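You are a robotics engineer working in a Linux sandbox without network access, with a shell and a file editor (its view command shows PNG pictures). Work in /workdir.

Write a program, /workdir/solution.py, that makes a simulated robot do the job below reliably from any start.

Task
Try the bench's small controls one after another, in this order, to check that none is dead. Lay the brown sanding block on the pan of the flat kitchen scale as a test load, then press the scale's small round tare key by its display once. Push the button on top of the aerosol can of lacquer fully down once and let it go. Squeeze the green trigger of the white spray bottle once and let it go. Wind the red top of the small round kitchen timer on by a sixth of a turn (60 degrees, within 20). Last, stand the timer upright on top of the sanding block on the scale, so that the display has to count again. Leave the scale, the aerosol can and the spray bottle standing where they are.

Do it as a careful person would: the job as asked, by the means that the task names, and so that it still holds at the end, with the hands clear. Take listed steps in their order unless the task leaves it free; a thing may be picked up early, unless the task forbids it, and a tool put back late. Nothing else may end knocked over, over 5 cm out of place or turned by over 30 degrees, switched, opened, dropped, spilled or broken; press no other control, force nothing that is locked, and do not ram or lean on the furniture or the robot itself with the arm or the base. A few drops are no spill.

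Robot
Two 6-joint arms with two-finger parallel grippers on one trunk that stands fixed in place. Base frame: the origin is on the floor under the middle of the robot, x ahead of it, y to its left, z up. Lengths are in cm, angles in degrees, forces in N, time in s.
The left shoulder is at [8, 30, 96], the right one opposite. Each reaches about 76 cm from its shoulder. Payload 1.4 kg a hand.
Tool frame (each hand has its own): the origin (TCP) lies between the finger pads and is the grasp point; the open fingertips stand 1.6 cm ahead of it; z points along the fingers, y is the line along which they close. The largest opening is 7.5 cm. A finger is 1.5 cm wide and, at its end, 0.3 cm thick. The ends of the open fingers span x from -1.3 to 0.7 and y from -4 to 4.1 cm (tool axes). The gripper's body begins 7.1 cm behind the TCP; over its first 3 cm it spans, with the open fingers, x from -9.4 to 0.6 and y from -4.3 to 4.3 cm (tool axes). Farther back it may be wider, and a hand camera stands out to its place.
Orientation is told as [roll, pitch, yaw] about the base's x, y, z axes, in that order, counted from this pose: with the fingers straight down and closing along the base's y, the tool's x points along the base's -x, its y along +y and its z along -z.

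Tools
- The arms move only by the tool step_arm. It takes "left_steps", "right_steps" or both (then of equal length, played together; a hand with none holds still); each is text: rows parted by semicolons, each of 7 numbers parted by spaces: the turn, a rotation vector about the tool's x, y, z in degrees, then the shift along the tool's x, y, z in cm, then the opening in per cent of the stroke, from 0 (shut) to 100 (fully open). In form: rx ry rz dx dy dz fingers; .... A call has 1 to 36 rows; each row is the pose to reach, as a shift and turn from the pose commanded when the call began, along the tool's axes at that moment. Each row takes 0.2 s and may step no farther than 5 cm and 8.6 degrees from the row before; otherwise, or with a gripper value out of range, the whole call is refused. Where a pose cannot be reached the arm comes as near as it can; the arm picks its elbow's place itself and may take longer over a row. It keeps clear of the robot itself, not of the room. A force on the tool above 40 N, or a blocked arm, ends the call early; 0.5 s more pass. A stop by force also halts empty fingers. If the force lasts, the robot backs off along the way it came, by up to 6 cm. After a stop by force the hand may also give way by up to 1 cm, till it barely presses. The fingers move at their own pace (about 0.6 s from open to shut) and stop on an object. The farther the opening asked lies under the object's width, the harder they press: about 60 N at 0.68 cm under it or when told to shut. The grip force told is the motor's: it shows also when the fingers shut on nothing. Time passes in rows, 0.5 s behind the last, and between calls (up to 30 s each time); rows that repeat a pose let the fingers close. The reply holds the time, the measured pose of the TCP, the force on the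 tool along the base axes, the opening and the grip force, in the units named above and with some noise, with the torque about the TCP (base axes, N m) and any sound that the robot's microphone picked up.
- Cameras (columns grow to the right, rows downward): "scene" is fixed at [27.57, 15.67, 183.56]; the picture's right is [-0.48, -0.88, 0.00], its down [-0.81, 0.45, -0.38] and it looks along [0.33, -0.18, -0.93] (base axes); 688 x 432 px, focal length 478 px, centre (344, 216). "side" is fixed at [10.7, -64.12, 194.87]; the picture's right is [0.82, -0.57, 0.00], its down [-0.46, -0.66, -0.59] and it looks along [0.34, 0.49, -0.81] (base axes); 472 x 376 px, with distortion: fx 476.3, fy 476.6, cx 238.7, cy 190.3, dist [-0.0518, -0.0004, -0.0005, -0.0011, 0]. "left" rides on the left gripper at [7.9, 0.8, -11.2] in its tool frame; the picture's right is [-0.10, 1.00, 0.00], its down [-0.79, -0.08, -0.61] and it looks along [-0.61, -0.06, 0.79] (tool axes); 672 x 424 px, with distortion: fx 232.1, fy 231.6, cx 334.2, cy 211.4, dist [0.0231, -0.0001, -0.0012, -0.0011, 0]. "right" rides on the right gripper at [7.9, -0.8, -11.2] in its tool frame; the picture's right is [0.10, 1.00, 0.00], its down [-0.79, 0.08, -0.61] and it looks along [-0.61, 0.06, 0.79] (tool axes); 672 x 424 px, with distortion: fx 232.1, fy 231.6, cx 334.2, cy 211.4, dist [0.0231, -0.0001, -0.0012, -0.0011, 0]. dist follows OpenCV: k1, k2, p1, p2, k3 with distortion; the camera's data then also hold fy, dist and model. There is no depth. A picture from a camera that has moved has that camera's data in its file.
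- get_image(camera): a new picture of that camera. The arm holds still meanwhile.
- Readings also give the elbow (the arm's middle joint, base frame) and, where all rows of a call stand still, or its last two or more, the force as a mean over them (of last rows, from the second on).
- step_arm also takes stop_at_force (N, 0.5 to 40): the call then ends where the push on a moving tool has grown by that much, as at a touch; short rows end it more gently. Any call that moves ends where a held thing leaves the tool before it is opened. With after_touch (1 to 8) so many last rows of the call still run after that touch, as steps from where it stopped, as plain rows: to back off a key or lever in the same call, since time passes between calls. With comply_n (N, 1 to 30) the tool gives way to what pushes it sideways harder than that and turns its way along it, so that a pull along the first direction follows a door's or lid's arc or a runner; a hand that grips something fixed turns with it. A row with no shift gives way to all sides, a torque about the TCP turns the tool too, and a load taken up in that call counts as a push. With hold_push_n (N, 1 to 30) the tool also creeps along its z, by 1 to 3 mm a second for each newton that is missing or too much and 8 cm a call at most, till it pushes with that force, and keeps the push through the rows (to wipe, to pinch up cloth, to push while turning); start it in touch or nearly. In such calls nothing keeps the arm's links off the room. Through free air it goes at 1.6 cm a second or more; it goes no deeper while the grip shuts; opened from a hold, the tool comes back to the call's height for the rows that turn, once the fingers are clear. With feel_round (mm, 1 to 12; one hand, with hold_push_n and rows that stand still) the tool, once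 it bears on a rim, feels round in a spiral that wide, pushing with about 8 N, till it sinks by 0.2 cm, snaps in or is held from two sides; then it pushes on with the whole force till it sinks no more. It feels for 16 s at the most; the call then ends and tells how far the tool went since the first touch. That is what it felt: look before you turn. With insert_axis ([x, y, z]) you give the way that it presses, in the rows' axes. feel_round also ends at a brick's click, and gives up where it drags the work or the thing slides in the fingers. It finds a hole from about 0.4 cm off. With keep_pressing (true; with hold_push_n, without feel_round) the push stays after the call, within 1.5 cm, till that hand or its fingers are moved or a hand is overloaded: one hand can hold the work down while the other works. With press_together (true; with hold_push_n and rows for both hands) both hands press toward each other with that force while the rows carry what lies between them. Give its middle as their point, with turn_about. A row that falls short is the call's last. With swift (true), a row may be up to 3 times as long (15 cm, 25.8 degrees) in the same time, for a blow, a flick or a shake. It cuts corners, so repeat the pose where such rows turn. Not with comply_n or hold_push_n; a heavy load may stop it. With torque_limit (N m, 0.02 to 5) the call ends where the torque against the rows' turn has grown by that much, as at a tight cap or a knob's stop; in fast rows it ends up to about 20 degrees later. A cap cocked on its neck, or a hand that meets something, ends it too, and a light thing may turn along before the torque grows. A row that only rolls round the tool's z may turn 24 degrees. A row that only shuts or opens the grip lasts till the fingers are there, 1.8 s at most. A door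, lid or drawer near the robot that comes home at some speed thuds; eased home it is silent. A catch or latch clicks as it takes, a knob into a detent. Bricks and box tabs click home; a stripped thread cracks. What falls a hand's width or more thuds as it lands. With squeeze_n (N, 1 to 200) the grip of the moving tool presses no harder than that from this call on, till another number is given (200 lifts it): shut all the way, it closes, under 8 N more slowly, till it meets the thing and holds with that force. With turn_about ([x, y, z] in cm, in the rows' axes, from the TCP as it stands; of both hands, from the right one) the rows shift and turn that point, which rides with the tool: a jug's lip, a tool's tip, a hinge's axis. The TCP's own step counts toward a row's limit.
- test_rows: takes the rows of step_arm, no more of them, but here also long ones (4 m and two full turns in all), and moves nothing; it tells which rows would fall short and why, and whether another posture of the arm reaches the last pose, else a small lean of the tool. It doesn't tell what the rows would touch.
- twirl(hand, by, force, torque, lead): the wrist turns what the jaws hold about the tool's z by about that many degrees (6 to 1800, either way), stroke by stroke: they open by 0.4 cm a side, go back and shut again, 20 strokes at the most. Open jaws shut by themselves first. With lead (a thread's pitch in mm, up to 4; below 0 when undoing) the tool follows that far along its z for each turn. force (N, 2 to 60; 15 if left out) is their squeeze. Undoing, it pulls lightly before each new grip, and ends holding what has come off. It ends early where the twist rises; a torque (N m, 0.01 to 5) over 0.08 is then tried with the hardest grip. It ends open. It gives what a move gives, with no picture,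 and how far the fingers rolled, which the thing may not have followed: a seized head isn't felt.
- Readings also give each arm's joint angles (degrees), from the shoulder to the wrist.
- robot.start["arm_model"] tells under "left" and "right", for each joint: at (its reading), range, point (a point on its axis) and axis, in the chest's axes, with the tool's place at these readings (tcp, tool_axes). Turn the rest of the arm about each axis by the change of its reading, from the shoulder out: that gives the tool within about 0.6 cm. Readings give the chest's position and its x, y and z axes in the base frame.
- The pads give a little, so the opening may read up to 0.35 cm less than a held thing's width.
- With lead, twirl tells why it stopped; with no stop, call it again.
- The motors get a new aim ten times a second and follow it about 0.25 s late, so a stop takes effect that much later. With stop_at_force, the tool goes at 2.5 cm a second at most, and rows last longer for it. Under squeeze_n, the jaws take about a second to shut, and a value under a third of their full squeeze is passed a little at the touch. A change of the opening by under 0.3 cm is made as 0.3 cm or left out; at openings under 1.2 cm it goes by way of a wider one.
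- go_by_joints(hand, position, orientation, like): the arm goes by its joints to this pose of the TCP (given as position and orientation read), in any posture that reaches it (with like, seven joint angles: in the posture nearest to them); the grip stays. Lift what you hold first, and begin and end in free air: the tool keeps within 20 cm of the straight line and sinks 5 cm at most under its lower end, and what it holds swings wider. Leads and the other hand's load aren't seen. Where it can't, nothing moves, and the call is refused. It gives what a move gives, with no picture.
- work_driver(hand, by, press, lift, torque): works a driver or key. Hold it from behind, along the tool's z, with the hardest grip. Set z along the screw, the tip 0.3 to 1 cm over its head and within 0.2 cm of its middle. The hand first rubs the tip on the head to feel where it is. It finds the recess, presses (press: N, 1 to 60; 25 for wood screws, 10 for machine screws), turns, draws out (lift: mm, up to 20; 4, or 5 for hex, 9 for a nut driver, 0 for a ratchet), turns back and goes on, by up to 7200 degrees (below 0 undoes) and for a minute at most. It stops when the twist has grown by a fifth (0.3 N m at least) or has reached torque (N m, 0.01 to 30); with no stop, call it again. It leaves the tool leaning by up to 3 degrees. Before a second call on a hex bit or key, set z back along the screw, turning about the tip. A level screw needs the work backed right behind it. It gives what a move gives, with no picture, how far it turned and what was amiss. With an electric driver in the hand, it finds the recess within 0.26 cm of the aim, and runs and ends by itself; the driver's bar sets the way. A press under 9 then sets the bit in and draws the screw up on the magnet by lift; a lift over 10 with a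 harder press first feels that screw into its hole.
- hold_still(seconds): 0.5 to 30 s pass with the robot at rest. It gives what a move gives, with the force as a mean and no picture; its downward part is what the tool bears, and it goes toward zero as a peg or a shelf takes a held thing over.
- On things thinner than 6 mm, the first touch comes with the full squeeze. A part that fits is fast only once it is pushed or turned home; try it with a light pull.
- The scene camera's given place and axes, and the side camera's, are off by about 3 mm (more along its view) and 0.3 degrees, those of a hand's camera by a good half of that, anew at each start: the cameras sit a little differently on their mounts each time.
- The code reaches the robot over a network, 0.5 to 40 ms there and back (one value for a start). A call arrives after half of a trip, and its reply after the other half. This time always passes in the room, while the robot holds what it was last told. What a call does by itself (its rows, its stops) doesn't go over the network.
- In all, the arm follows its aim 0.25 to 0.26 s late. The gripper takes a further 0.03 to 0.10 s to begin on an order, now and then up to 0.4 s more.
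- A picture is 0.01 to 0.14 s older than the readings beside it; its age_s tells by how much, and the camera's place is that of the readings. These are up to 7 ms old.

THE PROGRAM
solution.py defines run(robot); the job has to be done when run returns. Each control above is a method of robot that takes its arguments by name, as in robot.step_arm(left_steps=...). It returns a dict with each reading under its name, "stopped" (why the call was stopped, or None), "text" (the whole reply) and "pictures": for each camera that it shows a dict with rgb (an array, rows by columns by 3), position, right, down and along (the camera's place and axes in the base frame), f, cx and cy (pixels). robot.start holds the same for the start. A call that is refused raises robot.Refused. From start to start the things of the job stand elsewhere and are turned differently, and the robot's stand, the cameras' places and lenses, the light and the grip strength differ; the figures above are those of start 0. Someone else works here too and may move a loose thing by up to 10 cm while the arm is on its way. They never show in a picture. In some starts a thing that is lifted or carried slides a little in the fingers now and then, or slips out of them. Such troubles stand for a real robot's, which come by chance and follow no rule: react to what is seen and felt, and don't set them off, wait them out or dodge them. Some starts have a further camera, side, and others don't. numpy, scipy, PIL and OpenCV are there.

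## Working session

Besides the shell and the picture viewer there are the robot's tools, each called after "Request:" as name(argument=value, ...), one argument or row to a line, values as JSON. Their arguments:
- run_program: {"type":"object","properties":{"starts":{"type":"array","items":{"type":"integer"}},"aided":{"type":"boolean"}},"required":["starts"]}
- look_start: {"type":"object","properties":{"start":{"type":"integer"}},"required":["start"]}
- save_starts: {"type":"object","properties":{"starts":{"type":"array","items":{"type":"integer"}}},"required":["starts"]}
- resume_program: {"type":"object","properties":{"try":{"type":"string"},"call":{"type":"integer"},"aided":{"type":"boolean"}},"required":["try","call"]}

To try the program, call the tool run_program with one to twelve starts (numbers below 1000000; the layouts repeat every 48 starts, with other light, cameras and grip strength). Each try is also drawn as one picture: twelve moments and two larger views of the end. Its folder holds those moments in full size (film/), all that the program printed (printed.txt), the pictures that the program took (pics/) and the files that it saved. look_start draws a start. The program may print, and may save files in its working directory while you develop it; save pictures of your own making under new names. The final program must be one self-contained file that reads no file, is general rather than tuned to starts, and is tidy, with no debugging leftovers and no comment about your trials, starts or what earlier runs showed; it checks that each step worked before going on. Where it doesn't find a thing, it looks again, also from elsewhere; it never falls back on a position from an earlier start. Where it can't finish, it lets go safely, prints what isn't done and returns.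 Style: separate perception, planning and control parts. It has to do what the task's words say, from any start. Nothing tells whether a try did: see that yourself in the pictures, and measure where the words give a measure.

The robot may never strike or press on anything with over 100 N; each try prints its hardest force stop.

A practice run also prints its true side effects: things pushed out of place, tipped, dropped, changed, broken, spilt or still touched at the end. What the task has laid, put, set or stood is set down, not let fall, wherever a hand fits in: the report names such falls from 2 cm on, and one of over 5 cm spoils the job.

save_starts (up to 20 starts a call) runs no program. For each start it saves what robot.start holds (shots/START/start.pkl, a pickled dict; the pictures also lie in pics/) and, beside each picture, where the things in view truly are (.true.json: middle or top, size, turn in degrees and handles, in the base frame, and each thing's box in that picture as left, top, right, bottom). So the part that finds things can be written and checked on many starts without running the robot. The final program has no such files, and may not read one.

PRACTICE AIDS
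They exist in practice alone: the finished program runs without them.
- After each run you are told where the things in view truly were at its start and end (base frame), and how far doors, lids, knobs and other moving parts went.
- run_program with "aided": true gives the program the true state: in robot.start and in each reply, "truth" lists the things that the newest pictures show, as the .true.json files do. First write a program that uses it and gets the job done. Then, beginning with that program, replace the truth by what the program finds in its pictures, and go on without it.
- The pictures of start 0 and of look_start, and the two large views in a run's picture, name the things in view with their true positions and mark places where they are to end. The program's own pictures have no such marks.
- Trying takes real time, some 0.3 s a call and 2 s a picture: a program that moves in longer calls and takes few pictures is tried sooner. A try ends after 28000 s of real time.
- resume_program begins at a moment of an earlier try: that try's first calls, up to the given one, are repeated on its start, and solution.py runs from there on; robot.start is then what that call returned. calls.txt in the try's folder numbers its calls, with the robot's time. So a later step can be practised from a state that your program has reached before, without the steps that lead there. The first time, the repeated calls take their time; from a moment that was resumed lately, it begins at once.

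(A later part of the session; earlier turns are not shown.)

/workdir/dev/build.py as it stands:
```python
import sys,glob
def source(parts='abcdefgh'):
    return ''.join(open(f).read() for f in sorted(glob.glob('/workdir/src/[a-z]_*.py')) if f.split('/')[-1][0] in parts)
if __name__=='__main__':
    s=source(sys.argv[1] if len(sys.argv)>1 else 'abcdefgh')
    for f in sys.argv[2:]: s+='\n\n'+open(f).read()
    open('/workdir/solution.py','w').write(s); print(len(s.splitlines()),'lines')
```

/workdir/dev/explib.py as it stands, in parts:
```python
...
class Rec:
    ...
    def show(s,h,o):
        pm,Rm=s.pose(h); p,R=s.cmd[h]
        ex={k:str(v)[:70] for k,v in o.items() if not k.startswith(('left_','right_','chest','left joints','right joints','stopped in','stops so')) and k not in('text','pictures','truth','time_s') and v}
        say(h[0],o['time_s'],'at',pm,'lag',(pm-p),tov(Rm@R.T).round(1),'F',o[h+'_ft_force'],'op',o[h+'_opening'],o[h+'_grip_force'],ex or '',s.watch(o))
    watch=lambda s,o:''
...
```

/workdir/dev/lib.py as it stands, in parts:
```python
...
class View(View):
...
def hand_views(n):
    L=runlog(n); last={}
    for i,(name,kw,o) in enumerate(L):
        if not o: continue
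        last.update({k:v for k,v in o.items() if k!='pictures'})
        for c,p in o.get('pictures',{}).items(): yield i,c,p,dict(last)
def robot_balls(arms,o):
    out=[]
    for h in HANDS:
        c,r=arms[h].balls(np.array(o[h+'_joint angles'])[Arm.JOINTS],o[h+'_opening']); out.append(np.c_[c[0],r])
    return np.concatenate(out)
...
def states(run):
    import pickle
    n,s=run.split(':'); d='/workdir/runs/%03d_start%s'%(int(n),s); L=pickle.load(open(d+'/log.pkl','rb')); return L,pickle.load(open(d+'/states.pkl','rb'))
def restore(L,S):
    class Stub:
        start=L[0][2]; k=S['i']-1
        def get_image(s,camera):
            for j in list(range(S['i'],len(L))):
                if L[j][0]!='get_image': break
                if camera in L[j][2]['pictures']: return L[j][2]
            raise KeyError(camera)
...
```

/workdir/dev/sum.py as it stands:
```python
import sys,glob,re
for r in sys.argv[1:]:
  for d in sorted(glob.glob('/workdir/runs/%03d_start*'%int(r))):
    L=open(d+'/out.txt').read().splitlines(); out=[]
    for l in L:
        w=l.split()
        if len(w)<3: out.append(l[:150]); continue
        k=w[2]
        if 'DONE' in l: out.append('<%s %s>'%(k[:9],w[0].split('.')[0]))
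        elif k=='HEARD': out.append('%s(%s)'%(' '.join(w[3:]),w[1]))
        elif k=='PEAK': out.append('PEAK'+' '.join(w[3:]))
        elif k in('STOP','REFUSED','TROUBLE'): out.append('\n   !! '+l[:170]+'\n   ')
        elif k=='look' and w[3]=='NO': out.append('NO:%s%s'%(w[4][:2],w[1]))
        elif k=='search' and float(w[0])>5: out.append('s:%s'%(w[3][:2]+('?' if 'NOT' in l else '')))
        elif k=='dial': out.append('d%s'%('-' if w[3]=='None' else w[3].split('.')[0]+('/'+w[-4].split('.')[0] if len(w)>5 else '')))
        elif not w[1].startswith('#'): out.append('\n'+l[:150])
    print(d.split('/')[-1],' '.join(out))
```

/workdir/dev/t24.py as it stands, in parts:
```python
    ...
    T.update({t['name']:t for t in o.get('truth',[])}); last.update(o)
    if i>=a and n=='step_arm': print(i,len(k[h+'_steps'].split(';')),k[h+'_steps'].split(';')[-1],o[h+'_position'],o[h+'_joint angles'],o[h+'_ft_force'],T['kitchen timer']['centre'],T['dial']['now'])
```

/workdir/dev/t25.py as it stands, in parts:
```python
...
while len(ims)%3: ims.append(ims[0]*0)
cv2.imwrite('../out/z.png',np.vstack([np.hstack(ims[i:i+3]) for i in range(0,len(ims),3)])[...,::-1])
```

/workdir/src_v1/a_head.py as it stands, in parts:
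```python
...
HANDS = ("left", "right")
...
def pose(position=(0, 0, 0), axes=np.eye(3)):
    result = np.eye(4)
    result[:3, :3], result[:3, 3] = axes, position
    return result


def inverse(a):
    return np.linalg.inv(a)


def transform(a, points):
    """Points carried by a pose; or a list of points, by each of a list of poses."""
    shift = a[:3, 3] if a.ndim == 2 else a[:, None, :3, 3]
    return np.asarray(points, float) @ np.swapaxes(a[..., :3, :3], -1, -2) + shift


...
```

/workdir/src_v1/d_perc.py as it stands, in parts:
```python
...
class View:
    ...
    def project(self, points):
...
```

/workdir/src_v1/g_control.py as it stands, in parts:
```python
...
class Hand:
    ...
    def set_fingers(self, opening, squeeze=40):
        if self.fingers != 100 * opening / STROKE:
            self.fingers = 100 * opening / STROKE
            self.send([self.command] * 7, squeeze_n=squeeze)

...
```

Request:
run_program(
  starts=[11,21,23,24,25,26,27,28],
  aided=true,
)

```text
start 11: the program ran to its end; ended at 317 s after 156 calls; force stops 0; side effects: none; picture: runs/026_start11/film.png
truly, at the start (base frame, cm): sanding block middle [46.3, 8.9, 81.5], turned 168.0 degrees; kitchen scale pan top [56.8, -5.0, 81.8], turned -90.0 degrees; kitchen scale tare button middle [46.4, -10.5, 81.9], slid to -0.0 (shut 0.0, open 0.2); lacquer spray button middle [65.0, -23.0, 99.2], slid to -0.0 (shut 0.0, open 0.3); spray bottle trigger middle [50.0, -34.9, 102.5], turned to -0.0 degrees (shut 0.0, open 20.0); dial middle [57.1, 23.1, 84.8], turned to 0.0 degrees (shut 0.0, open 355.0); kitchen timer middle [57.1, 23.1, 81.7], turned 43.0 degrees; rubber stamp middle [48.0, 20.0, 83.9], turned -90.0 degrees; spray bottle middle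 [50.0, -31.3, 93.5], turned 90.0 degrees; middle table drawer middle [61.1, 45.0, 70.1], slid to 0.0 (shut 0.0, open 32.0); lacquer spray can middle [65.0, -23.0, 89.0], turned -90.0 degrees; kitchen scale middle [55.0, -5.0, 80.9], turned -90.0 degrees; paint can key middle [70.0, 54.8, 80.3], turned -78.0 degrees; right table drawer middle [61.1, -5.5, 70.1], slid to 0.0 (shut 0.0, open 32.0)
truly, at the end (base frame, cm): sanding block middle [57.0, -5.2, 83.3], turned 160.0 degrees; kitchen scale pan top [56.8, -5.0, 81.8], turned -90.0 degrees; kitchen scale tare button middle [46.4, -10.5, 81.9], slid to -0.0 (shut 0.0, open 0.2); lacquer spray button middle [65.0, -23.0, 99.2], slid to -0.0 (shut 0.0, open 0.3); spray bottle trigger middle [50.1, -35.2, 102.5], turned to -0.0 degrees (shut 0.0, open 20.0); dial middle [57.2, -5.2, 89.6], turned to 58.1 degrees (shut 0.0, open 355.0); kitchen timer middle [57.2, -5.2, 86.5], turned -121.0 degrees; spray bottle middle [50.0, -31.5, 93.5], turned 92.0 degrees; rubber stamp middle [48.0, 20.0, 83.9], turned -90.0 degrees; lacquer spray can middle [65.0, -23.0, 89.0], turned -90.0 degrees
truly, parts that move: kitchen scale tare button slides from 0 (shut) to 2 (open) mm: -0 at the start, -0 to 2 on the way, -0 at the end; lacquer spray button slides from 0 (shut) to 3 (open) mm: -0 at the start, -0 to -0 on the way, -0 at the end; spray bottle trigger turns from 0 (shut) to 20 (open) degrees: -0 at the start, -0 to 20 on the way, -0 at the end; dial turns from 0 (shut) to 355 (open) degrees: 0 at the start, 0 to 65.3 on the way, 58.1 at the end; middle table drawer slides from 0 (shut) to 320 (open) mm: 0 at the start, 0 to 0 on the way, 0 at the end; right table drawer slides from 0 (shut) to 320 (open) mm: 0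 at the start, 0 to 0 on the way, 0 at the end
All steps are done. The dial was read at 66 degrees.

start 21: the program ran to its end; ended at 225 s after 105 calls; force stops 0; side effects: none; picture: runs/026_start21/film.png
truly, at the start (base frame, cm): sanding block middle [43.0, 14.0, 81.5], turned -90.0 degrees; kitchen scale pan top [51.8, 0.0, 81.8], turned -90.0 degrees; kitchen scale tare button middle [41.4, -5.5, 81.9], slid to -0.0 (shut 0.0, open 0.2); lacquer spray button middle [60.0, -18.0, 99.2], slid to -0.0 (shut 0.0, open 0.3); spray bottle trigger middle [45.3, -30.0, 102.5], turned to -0.0 degrees (shut 0.0, open 20.0); dial middle [59.2, 27.6, 84.8], turned to 0.0 degrees (shut 0.0, open 355.0); kitchen timer middle [59.2, 27.6, 81.7], turned -100.0 degrees; rubber stamp middle [43.0, 25.0, 83.9], turned -90.0 degrees; spray bottle middle [45.1, -26.3, 93.5], turned 94.0 degrees; lacquer spray can middle [60.0, -18.0, 89.0], turned -90.0 degrees; middle table drawer middle [56.1, 50.0, 70.1], slid to 0.0 (shut 0.0, open 32.0); kitchen scale middle [50.0, 0.0, 80.9], turned -90.0 degrees; right table drawer middle [56.1, -0.5, 70.1], slid to 0.0 (shut 0.0, open 32.0); paint can key middle [65.0, 59.8, 80.3], turned -78.0 degrees
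truly, at the end (base frame, cm): sanding block middle [51.8, 0.1, 83.3], turned -90.0 degrees; kitchen scale pan top [51.8, -0.1, 81.8], turned -89.0 degrees; kitchen scale tare button middle [41.5, -5.7, 81.9], slid to -0.0 (shut 0.0, open 0.2); lacquer spray button middle [60.0, -18.0, 99.2], slid to -0.0 (shut 0.0, open 0.3); spray bottle trigger middle [44.9, -30.0, 102.5], turned to -0.0 degrees (shut 0.0, open 20.0); dial middle [51.8, 0.0, 89.6], turned to 64.7 degrees (shut 0.0, open 355.0); kitchen timer middle [51.8, 0.0, 86.5], turned -100.0 degrees; spray bottle middle [44.9, -26.3, 93.5], turned 90.0 degrees; rubber stamp middle [43.0, 25.0, 83.9], turned -90.0 degrees; lacquer spray can middle [60.0, -18.0, 89.0], turned -90.0 degrees
truly, parts that move: kitchen scale tare button slides from 0 (shut) to 2 (open) mm: -0 at the start, -0 to 2 on the way, -0 at the end; lacquer spray button slides from 0 (shut) to 3 (open) mm: -0 at the start, -0 to -0 on the way, -0 at the end; spray bottle trigger turns from 0 (shut) to 20 (open) degrees: -0 at the start, -0 to 20 on the way, -0 at the end; dial turns from 0 (shut) to 355 (open) degrees: 0 at the start, 0 to 67.8 on the way, 64.7 at the end; middle table drawer slides from 0 (shut) to 320 (open) mm: 0 at the start, 0 to 0 on the way, 0 at the end; right table drawer slides from 0 (shut) to 320 (open) mm: 0 at the start, 0 to 0 on the way, 0 at the end
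All steps are done. The dial was read at 67 degrees.

start 23: the program ran to its end; ended at 453 s after 237 calls; force stops 0; side effects: none; picture: runs/026_start23/film.png
truly, at the start (base frame, cm): sanding block middle [50.0, 15.5, 81.5], turned -177.0 degrees; kitchen scale pan top [61.8, 0.0, 81.8], turned -90.0 degrees; kitchen scale tare button middle [51.4, -5.5, 81.9], slid to -0.0 (shut 0.0, open 0.2); lacquer spray button middle [70.0, -18.0, 99.2], slid to -0.0 (shut 0.0, open 0.3); spray bottle trigger middle [55.0, -29.9, 102.5], turned to -0.0 degrees (shut 0.0, open 20.0); dial middle [70.9, 21.4, 84.8], turned to 0.0 degrees (shut 0.0, open 355.0); kitchen timer middle [70.9, 21.4, 81.7], turned 151.0 degrees; rubber stamp middle [53.0, 25.0, 83.9], turned -90.0 degrees; spray bottle middle [55.0, -26.3, 93.5], turned 90.0 degrees; kitchen scale middle [60.0, 0.0, 80.9], turned -90.0 degrees; middle table drawer middle [66.1, 50.0, 70.1], slid to 0.0 (shut 0.0, open 32.0); lacquer spray can middle [70.0, -18.0, 89.0], turned -90.0 degrees; right table drawer middle [66.1, -0.5, 70.1], slid to 0.0 (shut 0.0, open 32.0)
truly, at the end (base frame, cm): sanding block middle [62.2, -0.2, 83.3], turned 170.0 degrees; kitchen scale pan top [61.8, 0.0, 81.8], turned -90.0 degrees; kitchen scale tare button middle [51.4, -5.5, 81.9], slid to -0.0 (shut 0.0, open 0.2); lacquer spray button middle [70.0, -18.0, 99.2], slid to -0.0 (shut 0.0, open 0.3); spray bottle trigger middle [55.0, -30.1, 102.5], turned to -0.0 degrees (shut 0.0, open 20.0); dial middle [62.1, -0.3, 89.6], turned to 63.4 degrees (shut 0.0, open 355.0); kitchen timer middle [62.1, -0.3, 86.5], turned -80.0 degrees; spray bottle middle [55.0, -26.4, 93.5], turned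 90.0 degrees; rubber stamp middle [53.0, 25.0, 83.9], turned -90.0 degrees
truly, parts that move: kitchen scale tare button slides from 0 (shut) to 2 (open) mm: -0 at the start, -0 to 2 on the way, -0 at the end; lacquer spray button slides from 0 (shut) to 3 (open) mm: -0 at the start, -0 to -0 on the way, -0 at the end; spray bottle trigger turns from 0 (shut) to 20 (open) degrees: -0 at the start, -0 to 20 on the way, -0 at the end; dial turns from 0 (shut) to 355 (open) degrees: 0 at the start, 0 to 66.6 on the way, 63.4 at the end; middle table drawer slides from 0 (shut) to 320 (open) mm: 0 at the start, 0 to 0 on the way, 0 at the end; right table drawer slides from 0 (shut) to 320 (open) mm: 0 at the start, 0 to 0 on the way, 0 at the end
All steps are done. The dial was read at 68 degrees.

start 24: the program ran to its end; ended at 257 s after 132 calls; force stops 0; side effects: none; picture: runs/026_start24/film.png
truly, at the start (base frame, cm): sanding block middle [53.2, 16.1, 81.5], turned -13.0 degrees; kitchen scale pan top [61.8, 0.0, 81.8], turned -90.0 degrees; kitchen scale tare button middle [51.4, -5.5, 81.9], slid to -0.0 (shut 0.0, open 0.2); lacquer spray button middle [70.0, -18.0, 99.2], slid to -0.0 (shut 0.0, open 0.3); spray bottle trigger middle [55.0, -29.9, 102.5], turned to -0.0 degrees (shut 0.0, open 20.0); dial middle [64.9, 28.5, 84.8], turned to 0.0 degrees (shut 0.0, open 355.0); kitchen timer middle [64.9, 28.5, 81.7], turned -61.0 degrees; rubber stamp middle [53.0, 25.0, 83.9], turned -90.0 degrees; spray bottle middle [55.0, -26.3, 93.5], turned 90.0 degrees; kitchen scale middle [60.0, 0.0, 80.9], turned -90.0 degrees; middle table drawer middle [66.1, 50.0, 70.1], slid to 0.0 (shut 0.0, open 32.0); lacquer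 spray can middle [70.0, -18.0, 89.0], turned -90.0 degrees; right table drawer middle [66.1, -0.5, 70.1], slid to 0.0 (shut 0.0, open 32.0)
truly, at the end (base frame, cm): sanding block middle [62.4, -0.1, 83.3], turned -20.0 degrees; kitchen scale pan top [61.8, 0.0, 81.8], turned -90.0 degrees; kitchen scale tare button middle [51.4, -5.5, 81.9], slid to -0.0 (shut 0.0, open 0.2); lacquer spray button middle [70.0, -18.0, 99.2], slid to -0.0 (shut 0.0, open 0.3); spray bottle trigger middle [56.2, -30.5, 102.5], turned to -0.0 degrees (shut 0.0, open 20.0); dial middle [62.8, 0.1, 89.6], turned to 62.3 degrees (shut 0.0, open 355.0); kitchen timer middle [62.8, 0.1, 86.5], turned -60.0 degrees; spray bottle middle [55.5, -26.9, 93.5], turned 102.0 degrees; rubber stamp middle [53.0, 25.0, 83.9], turned -90.0 degrees
truly, parts that move: kitchen scale tare button slides from 0 (shut) to 2 (open) mm: -0 at the start, -0 to 2 on the way, -0 at the end; lacquer spray button slides from 0 (shut) to 3 (open) mm: -0 at the start, -0 to -0 on the way, -0 at the end; spray bottle trigger turns from 0 (shut) to 20 (open) degrees: -0 at the start, -0 to -0 on the way, -0 at the end; dial turns from 0 (shut) to 355 (open) degrees: 0 at the start, 0 to 67.9 on the way, 62.3 at the end; middle table drawer slides from 0 (shut) to 320 (open) mm: 0 at the start, 0 to 0 on the way, 0 at the end; right table drawer slides from 0 (shut) to 320 (open) mm: 0 at the start, 0 to 0 on the way, 0 at the end
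All steps are done. The dial was read at 65 degrees.

start 25: the program ran to its end; ended at 265 s after 123 calls; force stops 0; side effects: none; picture: runs/026_start25/film.png
truly, at the start (base frame, cm): sanding block middle [53.1, 20.3, 81.5], turned 18.0 degrees; kitchen scale pan top [56.8, 5.0, 81.8], turned -90.0 degrees; kitchen scale tare button middle [46.4, -0.5, 81.9], slid to -0.0 (shut 0.0, open 0.2); lacquer spray button middle [65.0, -13.0, 99.2], slid to -0.0 (shut 0.0, open 0.3); spray bottle trigger middle [50.0, -24.9, 102.5], turned to -0.0 degrees (shut 0.0, open 20.0); dial middle [57.3, 32.3, 84.8], turned to 0.0 degrees (shut 0.0, open 355.0); kitchen timer middle [57.3, 32.3, 81.7], turned 19.0 degrees; rubber stamp middle [48.0, 30.0, 83.9], turned -90.0 degrees; spray bottle middle [50.0, -21.3, 93.5], turned 90.0 degrees; kitchen scale middle [55.0, 5.0, 80.9], turned -90.0 degrees; middle table drawer middle [61.1, 55.0, 70.1], slid to 0.0 (shut 0.0, open 32.0); lacquer spray can middle [65.0, -13.0, 89.0], turned -90.0 degrees; right table drawer middle [61.1, 4.5, 70.1], slid to 0.0 (shut 0.0, open 32.0)
truly, at the end (base frame, cm): sanding block middle [57.0, 4.8, 83.3], turned 1.0 degrees; kitchen scale pan top [56.8, 5.0, 81.8], turned -90.0 degrees; kitchen scale tare button middle [46.4, -0.5, 81.9], slid to -0.0 (shut 0.0, open 0.2); lacquer spray button middle [65.0, -13.0, 99.2], slid to -0.0 (shut 0.0, open 0.3); spray bottle trigger middle [50.0, -25.1, 102.5], turned to -0.0 degrees (shut 0.0, open 20.0); dial middle [56.9, 4.6, 89.6], turned to 62.5 degrees (shut 0.0, open 355.0); kitchen timer middle [56.9, 4.6, 86.5], turned -103.0 degrees; spray bottle middle [50.0, -21.4, 93.5], turned 90.0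 degrees; rubber stamp middle [48.0, 30.0, 83.9], turned -90.0 degrees
truly, parts that move: kitchen scale tare button slides from 0 (shut) to 2 (open) mm: -0 at the start, -0 to 2 on the way, -0 at the end; lacquer spray button slides from 0 (shut) to 3 (open) mm: -0 at the start, -0 to -0 on the way, -0 at the end; spray bottle trigger turns from 0 (shut) to 20 (open) degrees: -0 at the start, -0 to 20 on the way, -0 at the end; dial turns from 0 (shut) to 355 (open) degrees: 0 at the start, 0 to 66 on the way, 62.5 at the end; middle table drawer slides from 0 (shut) to 320 (open) mm: 0 at the start, 0 to 0 on the way, 0 at the end; right table drawer slides from 0 (shut) to 320 (open) mm: 0 at the start, 0 to 0 on the way, 0 at the end
All steps are done. The dial was read at 64 degrees.

start 26: the program ran to its end; ended at 363 s after 183 calls; force stops 0; side effects: none; picture: runs/026_start26/film.png
truly, at the start (base frame, cm): sanding block middle [55.4, 19.1, 81.5], turned 168.0 degrees; kitchen scale pan top [61.8, 5.0, 81.8], turned -90.0 degrees; kitchen scale tare button middle [51.4, -0.5, 81.9], slid to -0.0 (shut 0.0, open 0.2); lacquer spray button middle [70.0, -13.0, 99.2], slid to -0.0 (shut 0.0, open 0.3); spray bottle trigger middle [55.0, -24.9, 102.5], turned to -0.0 degrees (shut 0.0, open 20.0); dial middle [62.5, 37.8, 84.8], turned to 0.0 degrees (shut 0.0, open 355.0); kitchen timer middle [62.5, 37.8, 81.7], turned -147.0 degrees; rubber stamp middle [53.0, 30.0, 83.9], turned -90.0 degrees; spray bottle middle [55.0, -21.3, 93.5], turned 90.0 degrees; kitchen scale middle [60.0, 5.0, 80.9], turned -90.0 degrees; lacquer spray can middle [70.0, -13.0, 89.0], turned -90.0 degrees; middle table drawer middle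 [66.1, 55.0, 70.1], slid to 0.0 (shut 0.0, open 32.0); right table drawer middle [66.1, 4.5, 70.1], slid to 0.0 (shut 0.0, open 32.0)
truly, at the end (base frame, cm): sanding block middle [62.3, 4.8, 83.3], turned 160.0 degrees; kitchen scale pan top [61.8, 5.0, 81.8], turned -90.0 degrees; kitchen scale tare button middle [51.4, -0.5, 81.9], slid to -0.0 (shut 0.0, open 0.2); lacquer spray button middle [70.0, -13.0, 99.2], slid to -0.0 (shut 0.0, open 0.3); spray bottle trigger middle [54.9, -25.2, 102.5], turned to -0.0 degrees (shut 0.0, open 20.0); dial middle [62.3, 4.7, 89.6], turned to 63.5 degrees (shut 0.0, open 355.0); kitchen timer middle [62.3, 4.7, 86.5], turned -25.0 degrees; spray bottle middle [54.9, -21.6, 93.5], turned 90.0 degrees; rubber stamp middle [53.0, 30.0, 83.9], turned -90.0 degrees
truly, parts that move: kitchen scale tare button slides from 0 (shut) to 2 (open) mm: -0 at the start, -0 to 2 on the way, -0 at the end; lacquer spray button slides from 0 (shut) to 3 (open) mm: -0 at the start, -0 to -0 on the way, -0 at the end; spray bottle trigger turns from 0 (shut) to 20 (open) degrees: -0 at the start, -0 to 20 on the way, -0 at the end; dial turns from 0 (shut) to 355 (open) degrees: 0 at the start, 0 to 68.2 on the way, 63.5 at the end; middle table drawer slides from 0 (shut) to 320 (open) mm: 0 at the start, 0 to 0 on the way, 0 at the end; right table drawer slides from 0 (shut) to 320 (open) mm: 0 at the start, 0 to 0 on the way, 0 at the end
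All steps are done. The dial was read at 65 degrees.

start 27: the program ran to its end; ended at 307 s after 157 calls; force stops 0; side effects: none; picture: runs/026_start27/film.png
truly, at the start (base frame, cm): sanding block middle [48.6, 20.4, 81.5], turned -14.0 degrees; kitchen scale pan top [61.8, 5.0, 81.8], turned -90.0 degrees; kitchen scale tare button middle [51.4, -0.5, 81.9], slid to -0.0 (shut 0.0, open 0.2); lacquer spray button middle [70.0, -13.0, 99.2], slid to -0.0 (shut 0.0, open 0.3); spray bottle trigger middle [55.0, -24.9, 102.5], turned to -0.0 degrees (shut 0.0, open 20.0); dial middle [72.2, 21.3, 84.8], turned to 0.0 degrees (shut 0.0, open 355.0); kitchen timer middle [72.2, 21.3, 81.7], turned 104.0 degrees; rubber stamp middle [53.0, 30.0, 83.9], turned -90.0 degrees; spray bottle middle [55.0, -21.3, 93.5], turned 90.0 degrees; kitchen scale middle [60.0, 5.0, 80.9], turned -90.0 degrees; lacquer spray can middle [70.0, -13.0, 89.0], turned -90.0 degrees; middle table drawer middle [66.1, 55.0, 70.1], slid to 0.0 (shut 0.0, open 32.0); right table drawer middle [66.1, 4.5, 70.1], slid to 0.0 (shut 0.0, open 32.0)
truly, at the end (base frame, cm): sanding block middle [62.1, 4.7, 83.3], turned -20.0 degrees; kitchen scale pan top [61.8, 5.0, 81.8], turned -90.0 degrees; kitchen scale tare button middle [51.4, -0.5, 81.9], slid to -0.0 (shut 0.0, open 0.2); lacquer spray button middle [70.0, -13.0, 99.2], slid to -0.0 (shut 0.0, open 0.3); spray bottle trigger middle [54.9, -25.1, 102.5], turned to -0.0 degrees (shut 0.0, open 20.0); dial middle [61.7, 4.8, 89.6], turned to 64.1 degrees (shut 0.0, open 355.0); kitchen timer middle [61.7, 4.8, 86.5], turned -37.0 degrees; spray bottle middle [54.9, -21.4, 93.5], turned 90.0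 degrees; rubber stamp middle [53.0, 30.0, 83.9], turned -90.0 degrees
truly, parts that move: kitchen scale tare button slides from 0 (shut) to 2 (open) mm: -0 at the start, -0 to 2 on the way, -0 at the end; lacquer spray button slides from 0 (shut) to 3 (open) mm: -0 at the start, -0 to -0 on the way, -0 at the end; spray bottle trigger turns from 0 (shut) to 20 (open) degrees: -0 at the start, -0 to 20 on the way, -0 at the end; dial turns from 0 (shut) to 355 (open) degrees: 0 at the start, 0 to 68.5 on the way, 64.1 at the end; middle table drawer slides from 0 (shut) to 320 (open) mm: 0 at the start, 0 to 0 on the way, 0 at the end; right table drawer slides from 0 (shut) to 320 (open) mm: 0 at the start, 0 to 0 on the way, 0 at the end
All steps are done. The dial was read at 66 degrees.

start 28: the program ran to its end; ended at 299 s after 143 calls; force stops 0; side effects: none; picture: runs/026_start28/film.png
truly, at the start (base frame, cm): sanding block middle [48.9, 11.0, 81.5], turned -14.0 degrees; kitchen scale pan top [61.8, -5.0, 81.8], turned -90.0 degrees; kitchen scale tare button middle [51.4, -10.5, 81.9], slid to -0.0 (shut 0.0, open 0.2); lacquer spray button middle [70.0, -23.0, 99.2], slid to -0.0 (shut 0.0, open 0.3); spray bottle trigger middle [55.0, -34.9, 102.5], turned to -0.0 degrees (shut 0.0, open 20.0); dial middle [59.7, 22.4, 84.8], turned to 0.0 degrees (shut 0.0, open 355.0); kitchen timer middle [59.7, 22.4, 81.7], turned 16.0 degrees; rubber stamp middle [53.0, 20.0, 83.9], turned -90.0 degrees; spray bottle middle [55.0, -31.3, 93.5], turned 90.0 degrees; middle table drawer middle [66.1, 45.0, 70.1], slid to 0.0 (shut 0.0, open 32.0); kitchen scale middle [60.0, -5.0, 80.9], turned -90.0 degrees; lacquer spray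 can middle [70.0, -23.0, 89.0], turned -90.0 degrees
truly, at the end (base frame, cm): sanding block middle [62.0, -5.6, 83.3], turned -20.0 degrees; kitchen scale pan top [61.8, -5.0, 81.8], turned -90.0 degrees; kitchen scale tare button middle [51.4, -10.5, 81.9], slid to -0.0 (shut 0.0, open 0.2); lacquer spray button middle [70.0, -23.0, 99.2], slid to -0.0 (shut 0.0, open 0.3); spray bottle trigger middle [54.9, -35.0, 102.5], turned to -0.0 degrees (shut 0.0, open 20.0); dial middle [62.1, -5.7, 89.6], turned to 60.7 degrees (shut 0.0, open 355.0); kitchen timer middle [62.1, -5.7, 86.5], turned -63.0 degrees; spray bottle middle [54.9, -31.3, 93.5], turned 90.0 degrees; rubber stamp middle [53.0, 20.0, 83.9], turned -90.0 degrees; lacquer spray can middle [70.0, -23.0, 89.0], turned -90.0 degrees
truly, parts that move: kitchen scale tare button slides from 0 (shut) to 2 (open) mm: -0 at the start, -0 to 2 on the way, -0 at the end; lacquer spray button slides from 0 (shut) to 3 (open) mm: -0 at the start, -0 to -0 on the way, -0 at the end; spray bottle trigger turns from 0 (shut) to 20 (open) degrees: -0 at the start, -0 to 20 on the way, -0 at the end; dial turns from 0 (shut) to 355 (open) degrees: 0 at the start, 0 to 68.7 on the way, 60.7 at the end; middle table drawer slides from 0 (shut) to 320 (open) mm: 0 at the start, 0 to 0 on the way, 0 at the end; right table drawer slides from 0 (shut) to 320 (open) mm: 0 at the start, 0 to 0 on the way, 0 at the end
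All steps are done. The dial was read at 65 degrees.
```

```bash
cd /workdir/dev; python3 sum.py 26 | cut -c1-420; awk '/push_can/{f=1} /squeeze_trigger/{exit} f' ../runs/026_start24/out.txt | cut -c1-190; ls ../runs | tr '\n' ' '; head -3 e[1-8].py f[1-3].py x1.py | cut -c1-150
```

```text
026_start11 s:bl NO:bl#27 <lay_block 69> click(#54) <press_tar 100> click(#61) <push_can 118> click(#69) <squeeze_t 140> d- d- d- d- d59/1 d- d- d32/32 d- d6/64 <wind_time 268> <stand_tim 315>
026_start21 <lay_block 50> click(#40) <press_tar 74> click(#51) <push_can 107> click(#62) <squeeze_t 136> d0/0 d35/34 d33/33 d7/67 <wind_time 188> <stand_tim 223>
026_start23 <lay_block 53> click(#43) <press_tar 82> click(#50) <push_can 101> click(#58) <squeeze_t 123> d- d- d- d- d- d- d- d- d- d- d- d- d- d- d- d- d- d- d1/1 d36/36 d36/34 d8/66 <wind_time 414> <stand_tim 451>
026_start24 <lay_block 53> click(#43) <press_tar 85> click(#52) <push_can 106> 
   !! 123.1 #60 STOP stopped in row 4 (right hand): the held thing left the tool; the commanded pose is now the measured one
    click(#60) 
   !! 123.8 #61 TROUBLE Failure('the right arm was stopped (stopped in row 4 (right hand): the held thing left the tool; the commanded pose is now the measured one)') bl[62.4, 
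    <squeeze_t 134> d59/0 d- d33/33 d- d5/66 <wind_time 204> <stand_tim 254>
026_start25 <lay_block 50> click(#38) <press_tar 70> click(#47) <push_can 100> click(#55) <squeeze_t 122> d- d- d0/1 d- d- d30/33 d33/31 d4/65 <wind_time 225> <stand_tim 263>
026_start26 <lay_block 52> click(#42) <press_tar 74> click(#53) <push_can 108> click(#63) <squeeze_t 133> d- d- d- d- d- d- d- d- d59/1 d- d32/34 d- d5/66 <wind_time 319> <stand_tim 360>
026_start27 <lay_block 48> click(#39) <press_tar 78> click(#46) <push_can 96> click(#54) <squeeze_t 118> d- d- d- d- d- d- d59/0 d- d30/34 d- d6/67 <wind_time 265> <stand_tim 304>
026_start28 <lay_block 52> click(#42) <press_tar 83> click(#49) <push_can 101> click(#57) <squeeze_t 124> d- d- d0/1 d- d30/34 d- d5/67 <wind_time 208> s:ti NO:ti#116 <stand_tim 297>
106.5 #53 push_can ========== DONE
112.8 #54 follow r 3 (47.9,-27.2,98.7 az-2 t94) lag [ 0.   0.  -0.2 -0.1  0.4 -0.2]
115.3 #55 set_fingers (7.5,) 7.49 T bl[62.4, -0.1, 83.3]|-20,0 ti[64.9, 28.5, 81.7]|-61,0 0.0 -0.0 -0.0 -0.0
115.3 #56 view right bo0.77 d=[-0.   0.1 -0.1 -0.   0.1  0.1]
115.3 #56 look ok bo(54.8,-26.0,80.0|-1)  T bl[62.4, -0.1, 83.3]|-20,0 ti[64.9, 28.5, 81.7]|-61,0 0.0 -0.0 -0.0 -0.0
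117.0 #57 follow r 1 (47.9,-27.4,98.7 az-1 t94) lag [ 0.  -0.  -0.2 -0.3  0.3 -0.2]
117.0 #57 settle [ 0.03 -0.01 -0.15 -0.29  0.27 -0.22]
120.1 #58 follow r 1 (53.9,-27.6,99.6 az-1 t94) lag [ 0.   0.  -0.3 -0.1  0.1 -0. ]
120.1 #58 settle [ 0.04  0.04 -0.26 -0.1   0.15 -0.01]
120.1 #59 view right bo0.71 d=[-0.  -0.  -0.  -0.1  0.1 -0.1]
120.1 #59 look ok bo(54.9,-26.0,80.0|-1)  T bl[62.4, -0.1, 83.3]|-20,0 ti[64.9, 28.5, 81.7]|-61,0 0.0 -0.0 -0.0 -0.0
123.1 #60 STOP stopped in row 4 (right hand): the held thing left the tool; the commanded pose is now the measured one
123.1 #60 HEARD click
123.8 #61 TROUBLE Failure('the right arm was stopped (stopped in row 4 (right hand): the held thing left the tool; the commanded pose is now the measured one)') bl[62.4, -0.1, 83.3]|-20,0 ti
123.8 #61 set_fingers (7.5,) 7.49 T bl[62.4, -0.1, 83.3]|-20,0 ti[64.9, 28.5, 81.7]|-61,0 0.0 -0.0 -0.0 -0.0
126.3 #62 set_fingers (7.5,) 7.49 T bl[62.4, -0.1, 83.3]|-20,0 ti[64.9, 28.5, 81.7]|-61,0 0.0 -0.0 -0.0 -0.0
129.7 #63 follow r 2 (47.9,-26.8,98.1 az-1 t92) lag [-0.1  0.   0.1  0.1  0.   0.2]
134.0 #64 follow r 1 (32.0,-36.0,108.0 az22 t43) lag [ 0.1 -0.  -0.1  0.2  0.4 -0. ]
134.0 #65 view scene sc1.00 ti0.70 ca0.66 bo0.30 st0.86 bl1.00
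134.0 #66 view side sc0.92 ti0.74 ca0.76 bo0.27 st0.96 bl1.00
134.0 #67 view left sc0.91 ti0.74 ca0.80 bo0.31 st0.58 bl0.90 d=[ 0.1 -0.4  0.2 -0.7 -0.6 -0.8]
134.0 #68 view right sc0.90 ti0.95 ca0.72 bo0.87 st0.80 bl1.00 d=[-0.1  0.2  0.1  0.6 -0.1 -0.1]
134.0 #68 survey sc(59.9,-0.0,80.0|0) ti(64.9,28.4,80.0|0) ca(69.9,-18.0,80.0|0) bo(55.3,-26.6,80.0|0) st(52.9,25.0,80.0|0) bl(62.4,-0.0,81.8|159)
004_start0 005_start0 006_start0 007_start0 008_start0 009_start0 010_start0 011_start0 012_start0 013_start13 014_start0 014_start23 014_start9 015_start0 016_start0 017_start0 018_start0 019_start0 019_start13 020_start0 021_start0 022_start0 022_start1 022_start2 022_start7 023_start0 023_start1 023_start13 023_start7 024_start12 024_start14 024_start2 024_start20 024_start3 024_start4 024_start5 024_start8 025_start10 025_start11 025_start15 025_start16 025_start17 025_start18 025_start19 025_start21 025_start22 025_start23 025_start6 025_start9 026_start11 026_start21 026_start23 026_start24 026_start25 026_start26 026_start27 026_start28 ==> e1.py <==
def run(robot):
    r=Rec(robot)
    print(robot.start.keys()); print(robot.start.get('truth'))

==> e2.py <==
def run(robot):
    r=Rec(robot); rng=np.random.default_rng(1)
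    K={h:Kin(robot.start,h) for h in('left','right')}

==> e3.py <==
def run(robot):
    r=Rec(robot); S=robot.start; h='left'
    r.watch=lambda o:('dial',T(o,'dial').get('now'),'yaw',T(o,'kitchen timer').get('yaw'),T(o,'kitchen timer').get('centre'))

==> e4.py <==
def run(robot):
    r=Rec(robot); S=robot.start; h='left'
    r.move(h,[44,40,95],tool(10,15),grip=0,show=False)

==> e5.py <==
def run(robot):
    r=Rec(robot); S=robot.start; h='left'
    r.watch=lambda o:('dial',T(o,'dial').get('now'),'yaw',T(o,'kitchen timer').get('yaw'),T(o,'kitchen timer').get('centre'),T(o,'kitchen timer').get(

==> e6.py <==
def run(robot):
    r=Rec(robot); S=robot.start
    h='right'

==> e7.py <==
def run(robot):
    r=Rec(robot); S=robot.start
    h='right'

==> e8.py <==
import pickle
def run(robot):
    log=[('start',{},robot.start)]; S=robot.start

==> f1.py <==
from lib import *
data=[]
for s in range(60):

==> f2.py <==
from lib import *
V={v.info['i']:v for v in dataset((14,9),use=(3,6,9,48,51,57,60,84,87,93,75))}
ims=[sideview(V[87],'bottle',(-7,7),(-1,28),26,(0,-1,0)),sideview(V[93],'bottle',(-7,7),(-1,28),26,(0,-1,0)),sideview(V[51],'can',(-5,5),(-1,28),26),s

==> f3.py <==
from shapes import *
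MODELS.update(make(par))
ALL=[]

==> x1.py <==
def _run(robot):
    job=Job(robot); job.survey()
    for az,tilt,mode in((-15,87,'s'),(0,0,'s'),(-15,87,'k')):
```

```bash
cd /workdir/dev; export OMP_NUM_THREADS=1; cat > t26.py <<'E'
from lib import *
import sys,glob
# the squeeze: the view before it, the truth, and the readings
ims=[]
for run in sys.argv[1:]:
    L,SS=states(run)
    for i,(n,k,o) in enumerate(L):
        if n=='step_arm' and k.get('squeeze_n')==35 and float(next(v for kk,v in k.items() if 'steps' in kk).split(';')[0].split()[-1])==0:
            h=[kk for kk in k if 'steps' in kk][0].split('_')[0]
            T={t['name']:t for t in o.get('truth',[])}; T0={t['name']:t for t in L[0][2]['truth']}
            b,b0=T.get('spray bottle',{}),T0['spray bottle']
            print(run,h,'open',o[h+'_opening'],'grip',o[h+'_grip_force'],'F',o[h+'_ft_force'],'trig',T.get('spray bottle trigger',{}).get('now'),b0['centre'],b0['yaw'],'->',b.get('centre'),b.get('yaw'),b.get('tilt'),o.get('heard'),(o['stopped'] or '')[:30])
            j=max(j for j in range(i) if L[j][0]=='get_image' and h in L[j][2]['pictures'])
            im=cv2.resize(L[j][2]['pictures'][h]['rgb'][100:290,220:450],None,fx=2,fy=2,interpolation=cv2.INTER_CUBIC)[::-1,::-1].copy(); cv2.putText(im,run,(5,15),0,.5,(255,0,0)); ims.append(im)
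while len(ims)%3: ims.append(ims[0]*0)
cv2.imwrite('../out/z.png',np.vstack([np.hstack(ims[i:i+3]) for i in range(0,len(ims),3)])[...,::-1])
E
python3 t26.py 26:11 26:21 26:23 26:24 26:25 26:26 26:27 26:28 25:10
```

```text
26:11 right open 4.99 grip 29.4 F [-0.9, 0.1, 0.6] trig 20.0 [50.0, -31.3, 93.5] 90.0 -> [50.1, -31.6, 93.5] 93.0 0 click 
26:21 right open 5.24 grip 31.4 F [-0.3, -0.8, -0.4] trig 20.0 [45.1, -26.3, 93.5] 94.0 -> [45.1, -26.5, 93.5] 94.0 0 click 
26:23 right open 4.84 grip 32.8 F [-2.3, 0.3, 0.6] trig 20.0 [55.0, -26.3, 93.5] 90.0 -> [55.0, -26.5, 93.5] 91.0 0 click 
26:24 right open 2.94 grip 35.7 F [0.5, 0.7, 0.6] trig -0.0 [55.0, -26.3, 93.5] 90.0 -> [55.5, -26.9, 93.5] 102.0 0 click stopped in row 4 (right hand):
26:25 right open 4.74 grip 34.9 F [-0.4, 0.5, -1.1] trig 20.0 [50.0, -21.3, 93.5] 90.0 -> [50.0, -21.5, 93.5] 91.0 0 click 
26:26 right open 4.93 grip 30.2 F [2.1, 1.3, -0.1] trig 20.0 [55.0, -21.3, 93.5] 90.0 -> [54.9, -21.7, 93.5] 91.0 0 click 
26:27 right open 4.81 grip 33.0 F [-3.0, -0.8, 0.1] trig 20.0 [55.0, -21.3, 93.5] 90.0 -> [55.0, -21.5, 93.5] 91.0 0 click 
26:28 right open 4.9 grip 31.2 F [-4.3, 1.2, 1.2] trig 20.0 [55.0, -31.3, 93.5] 90.0 -> [55.0, -31.5, 93.5] 91.0 0 click 
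25:10 right open 4.67 grip 31.1 F [0.3, -0.5, -0.3] trig 20.0 [50.0, -26.3, 93.5] 90.0 -> [50.0, -26.6, 93.5] 91.0 0 click 
```

View /workdir/out/z.png

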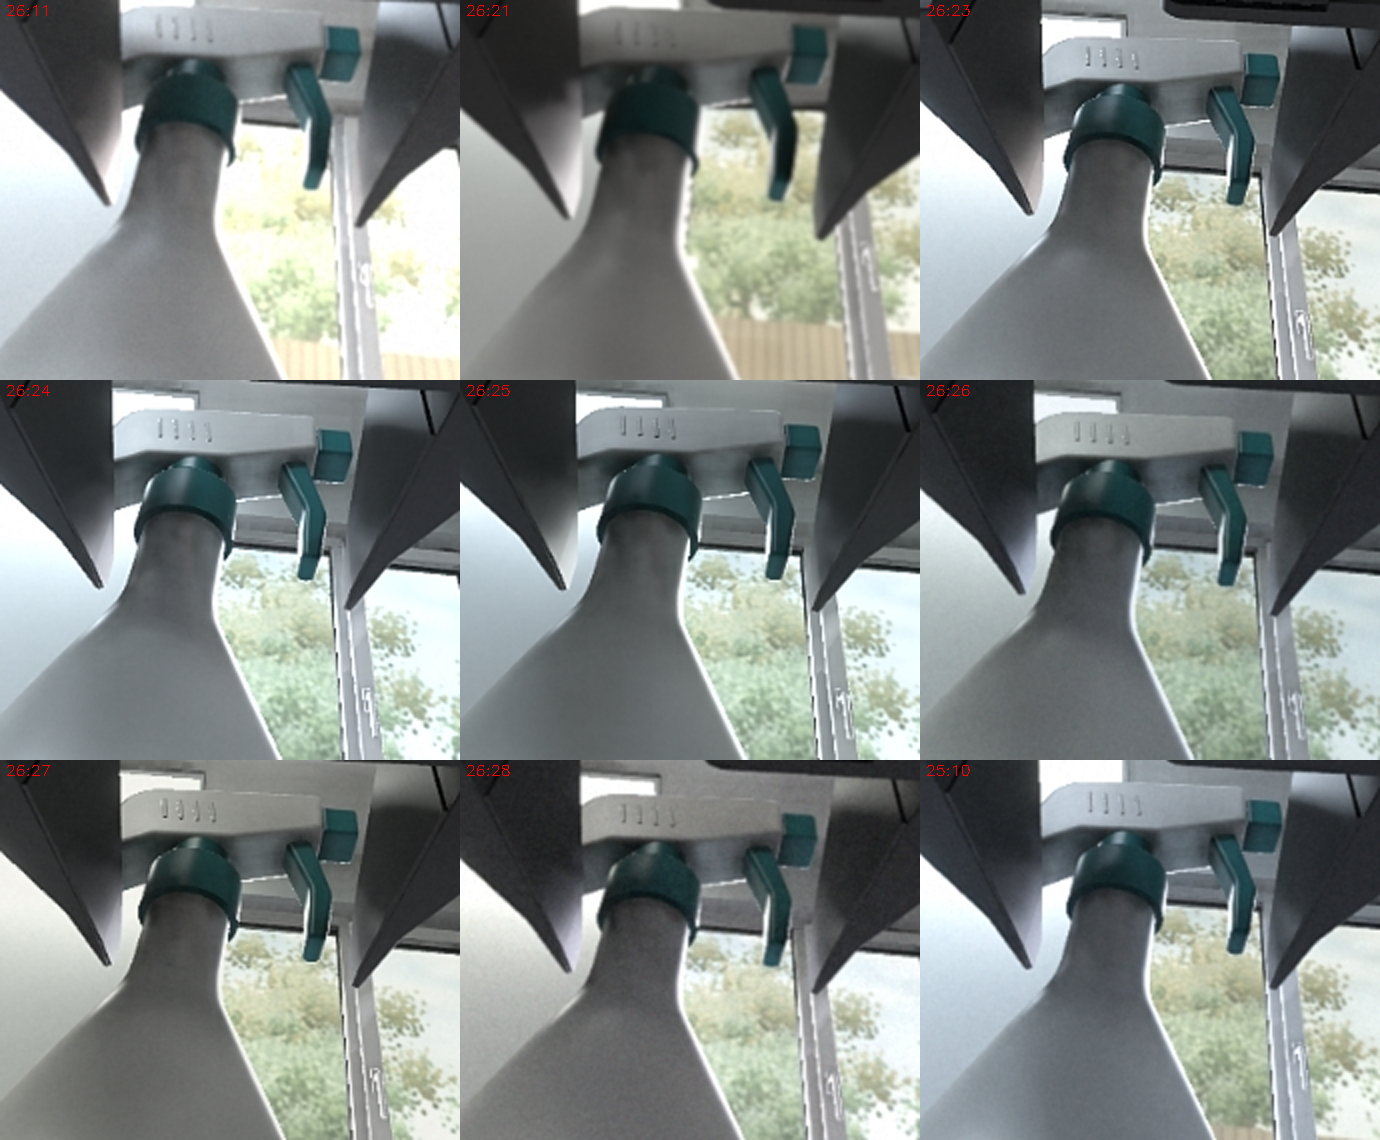

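```bash
cd /workdir/dev; export OMP_NUM_THREADS=1; cat > t27.py <<'E'
from lib import *
import sys,glob
ims=[]
for run in sys.argv[1:]:
    L,SS=states(run)
    for k,S in enumerate(SS):
        if S['wanted']=='bottle' and S['camera'] in HANDS and S['caller']=='look':
            nxt=SS[k+1]; c=S['camera']; p=L[S['i']][2]['pictures'][c]
            h=restore(L,S).hands[c]
            h.arm.offsets=nxt['hands'][c]['offsets']; h.arm.shift=nxt['hands'][c]['shift']
            v=View(p,h.pose@S['mounts'][c]); pl=nxt['places']['bottle']
            y=np.arange(6,-7,-.025); z=np.arange(28,17,-.025)
            for x in(-1.25,):
                P=np.stack([np.outer(z*0+1,y*0+x),np.outer(z*0+1,y),np.outer(z,y*0+1)],-1)
                uv=v.project(transform(pl,P)).astype(np.float32)
                im=cv2.remap(v.rgb,uv[...,0],uv[...,1],cv2.INTER_CUBIC)
                for zz in range(18,28): cv2.putText(im,str(zz),(0,int((28-zz)*40)+4),0,.4,(255,0,0)); im[(28-zz)*40,::4]=(255,0,0)
                for yy in range(-6,6): cv2.putText(im,str(yy),((6-yy)*40,430),0,.4,(255,0,0)); im[::4,(6-yy)*40]=(255,255,0)
                ims.append(im)
            print(run,transform(inverse(pl),v.eye)); break
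cv2.imwrite('../out/z.png',np.vstack([np.hstack(ims[i:i+2]) for i in range(0,len(ims),2)])[...,::-1])
E
python3 t27.py 26:11 26:21 26:24 26:27
```

```text
26:11 [-19.12  -2.54  10.81]
26:21 [-19.13  -2.33  11.8 ]
26:24 [-17.72  -2.36   9.92]
26:27 [-17.94  -2.36   9.55]
```

View /workdir/out/z.png

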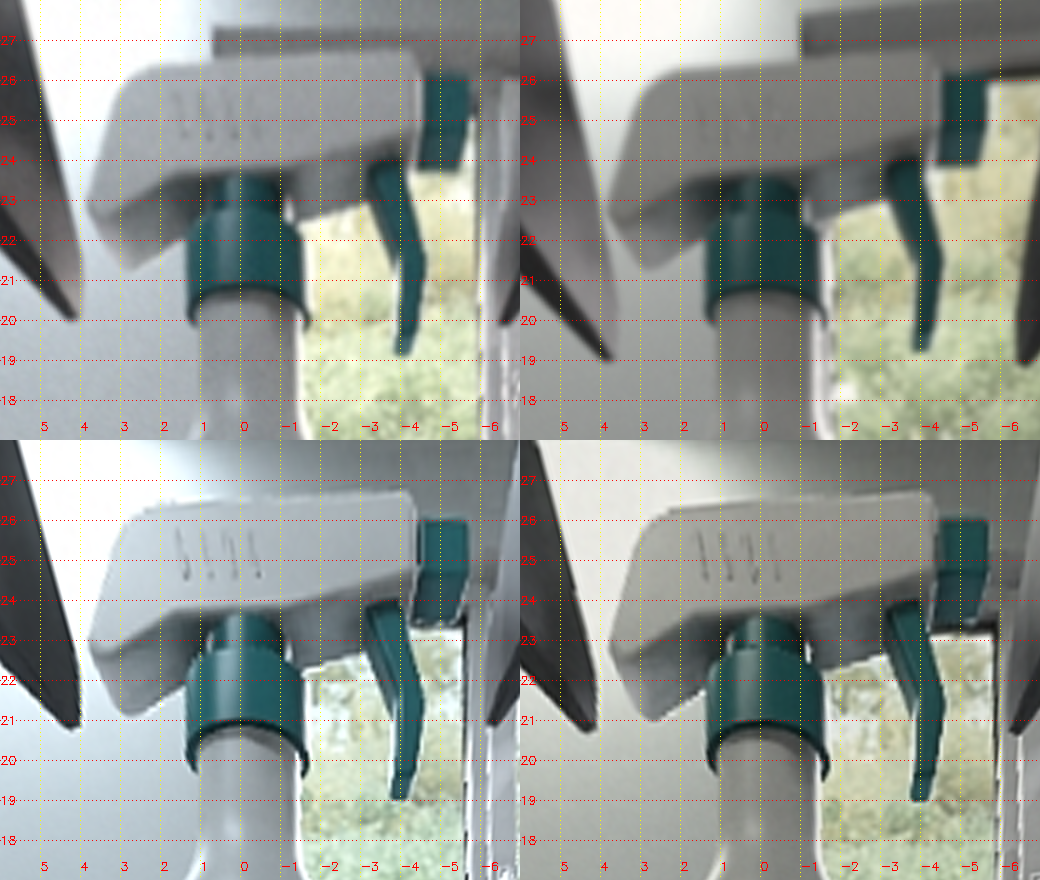

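```bash
cd /workdir; cp solution.py out/sol_026.py; sed -n 55,64p runs/026_start24/calls.txt | cut -c1-150; cat > solution.py <<'E'
def run(robot):
    z0=None
    for k in range(11):
        o=robot.step_arm(right_steps=';'.join(['0 0 0 %.2f 0 0 100'%(-0.3*(k>0))]*3))
        T={t['name']:t for t in o['truth']}; b=T['spray bottle']
        print(k,o['right_position'],o['right_orientation'],o['right_ft_force'],b['centre'],b['yaw'],b['tilt'],o.get('heard'))
E
```

```text
55 115.3 s step_arm
56 115.3 s get_image
57 117.0 s step_arm
58 120.1 s step_arm
59 120.1 s get_image
60 123.1 s step_arm
61 123.8 s go_by_joints
62 126.3 s step_arm
63 129.7 s step_arm
64 134.0 s step_arm
```

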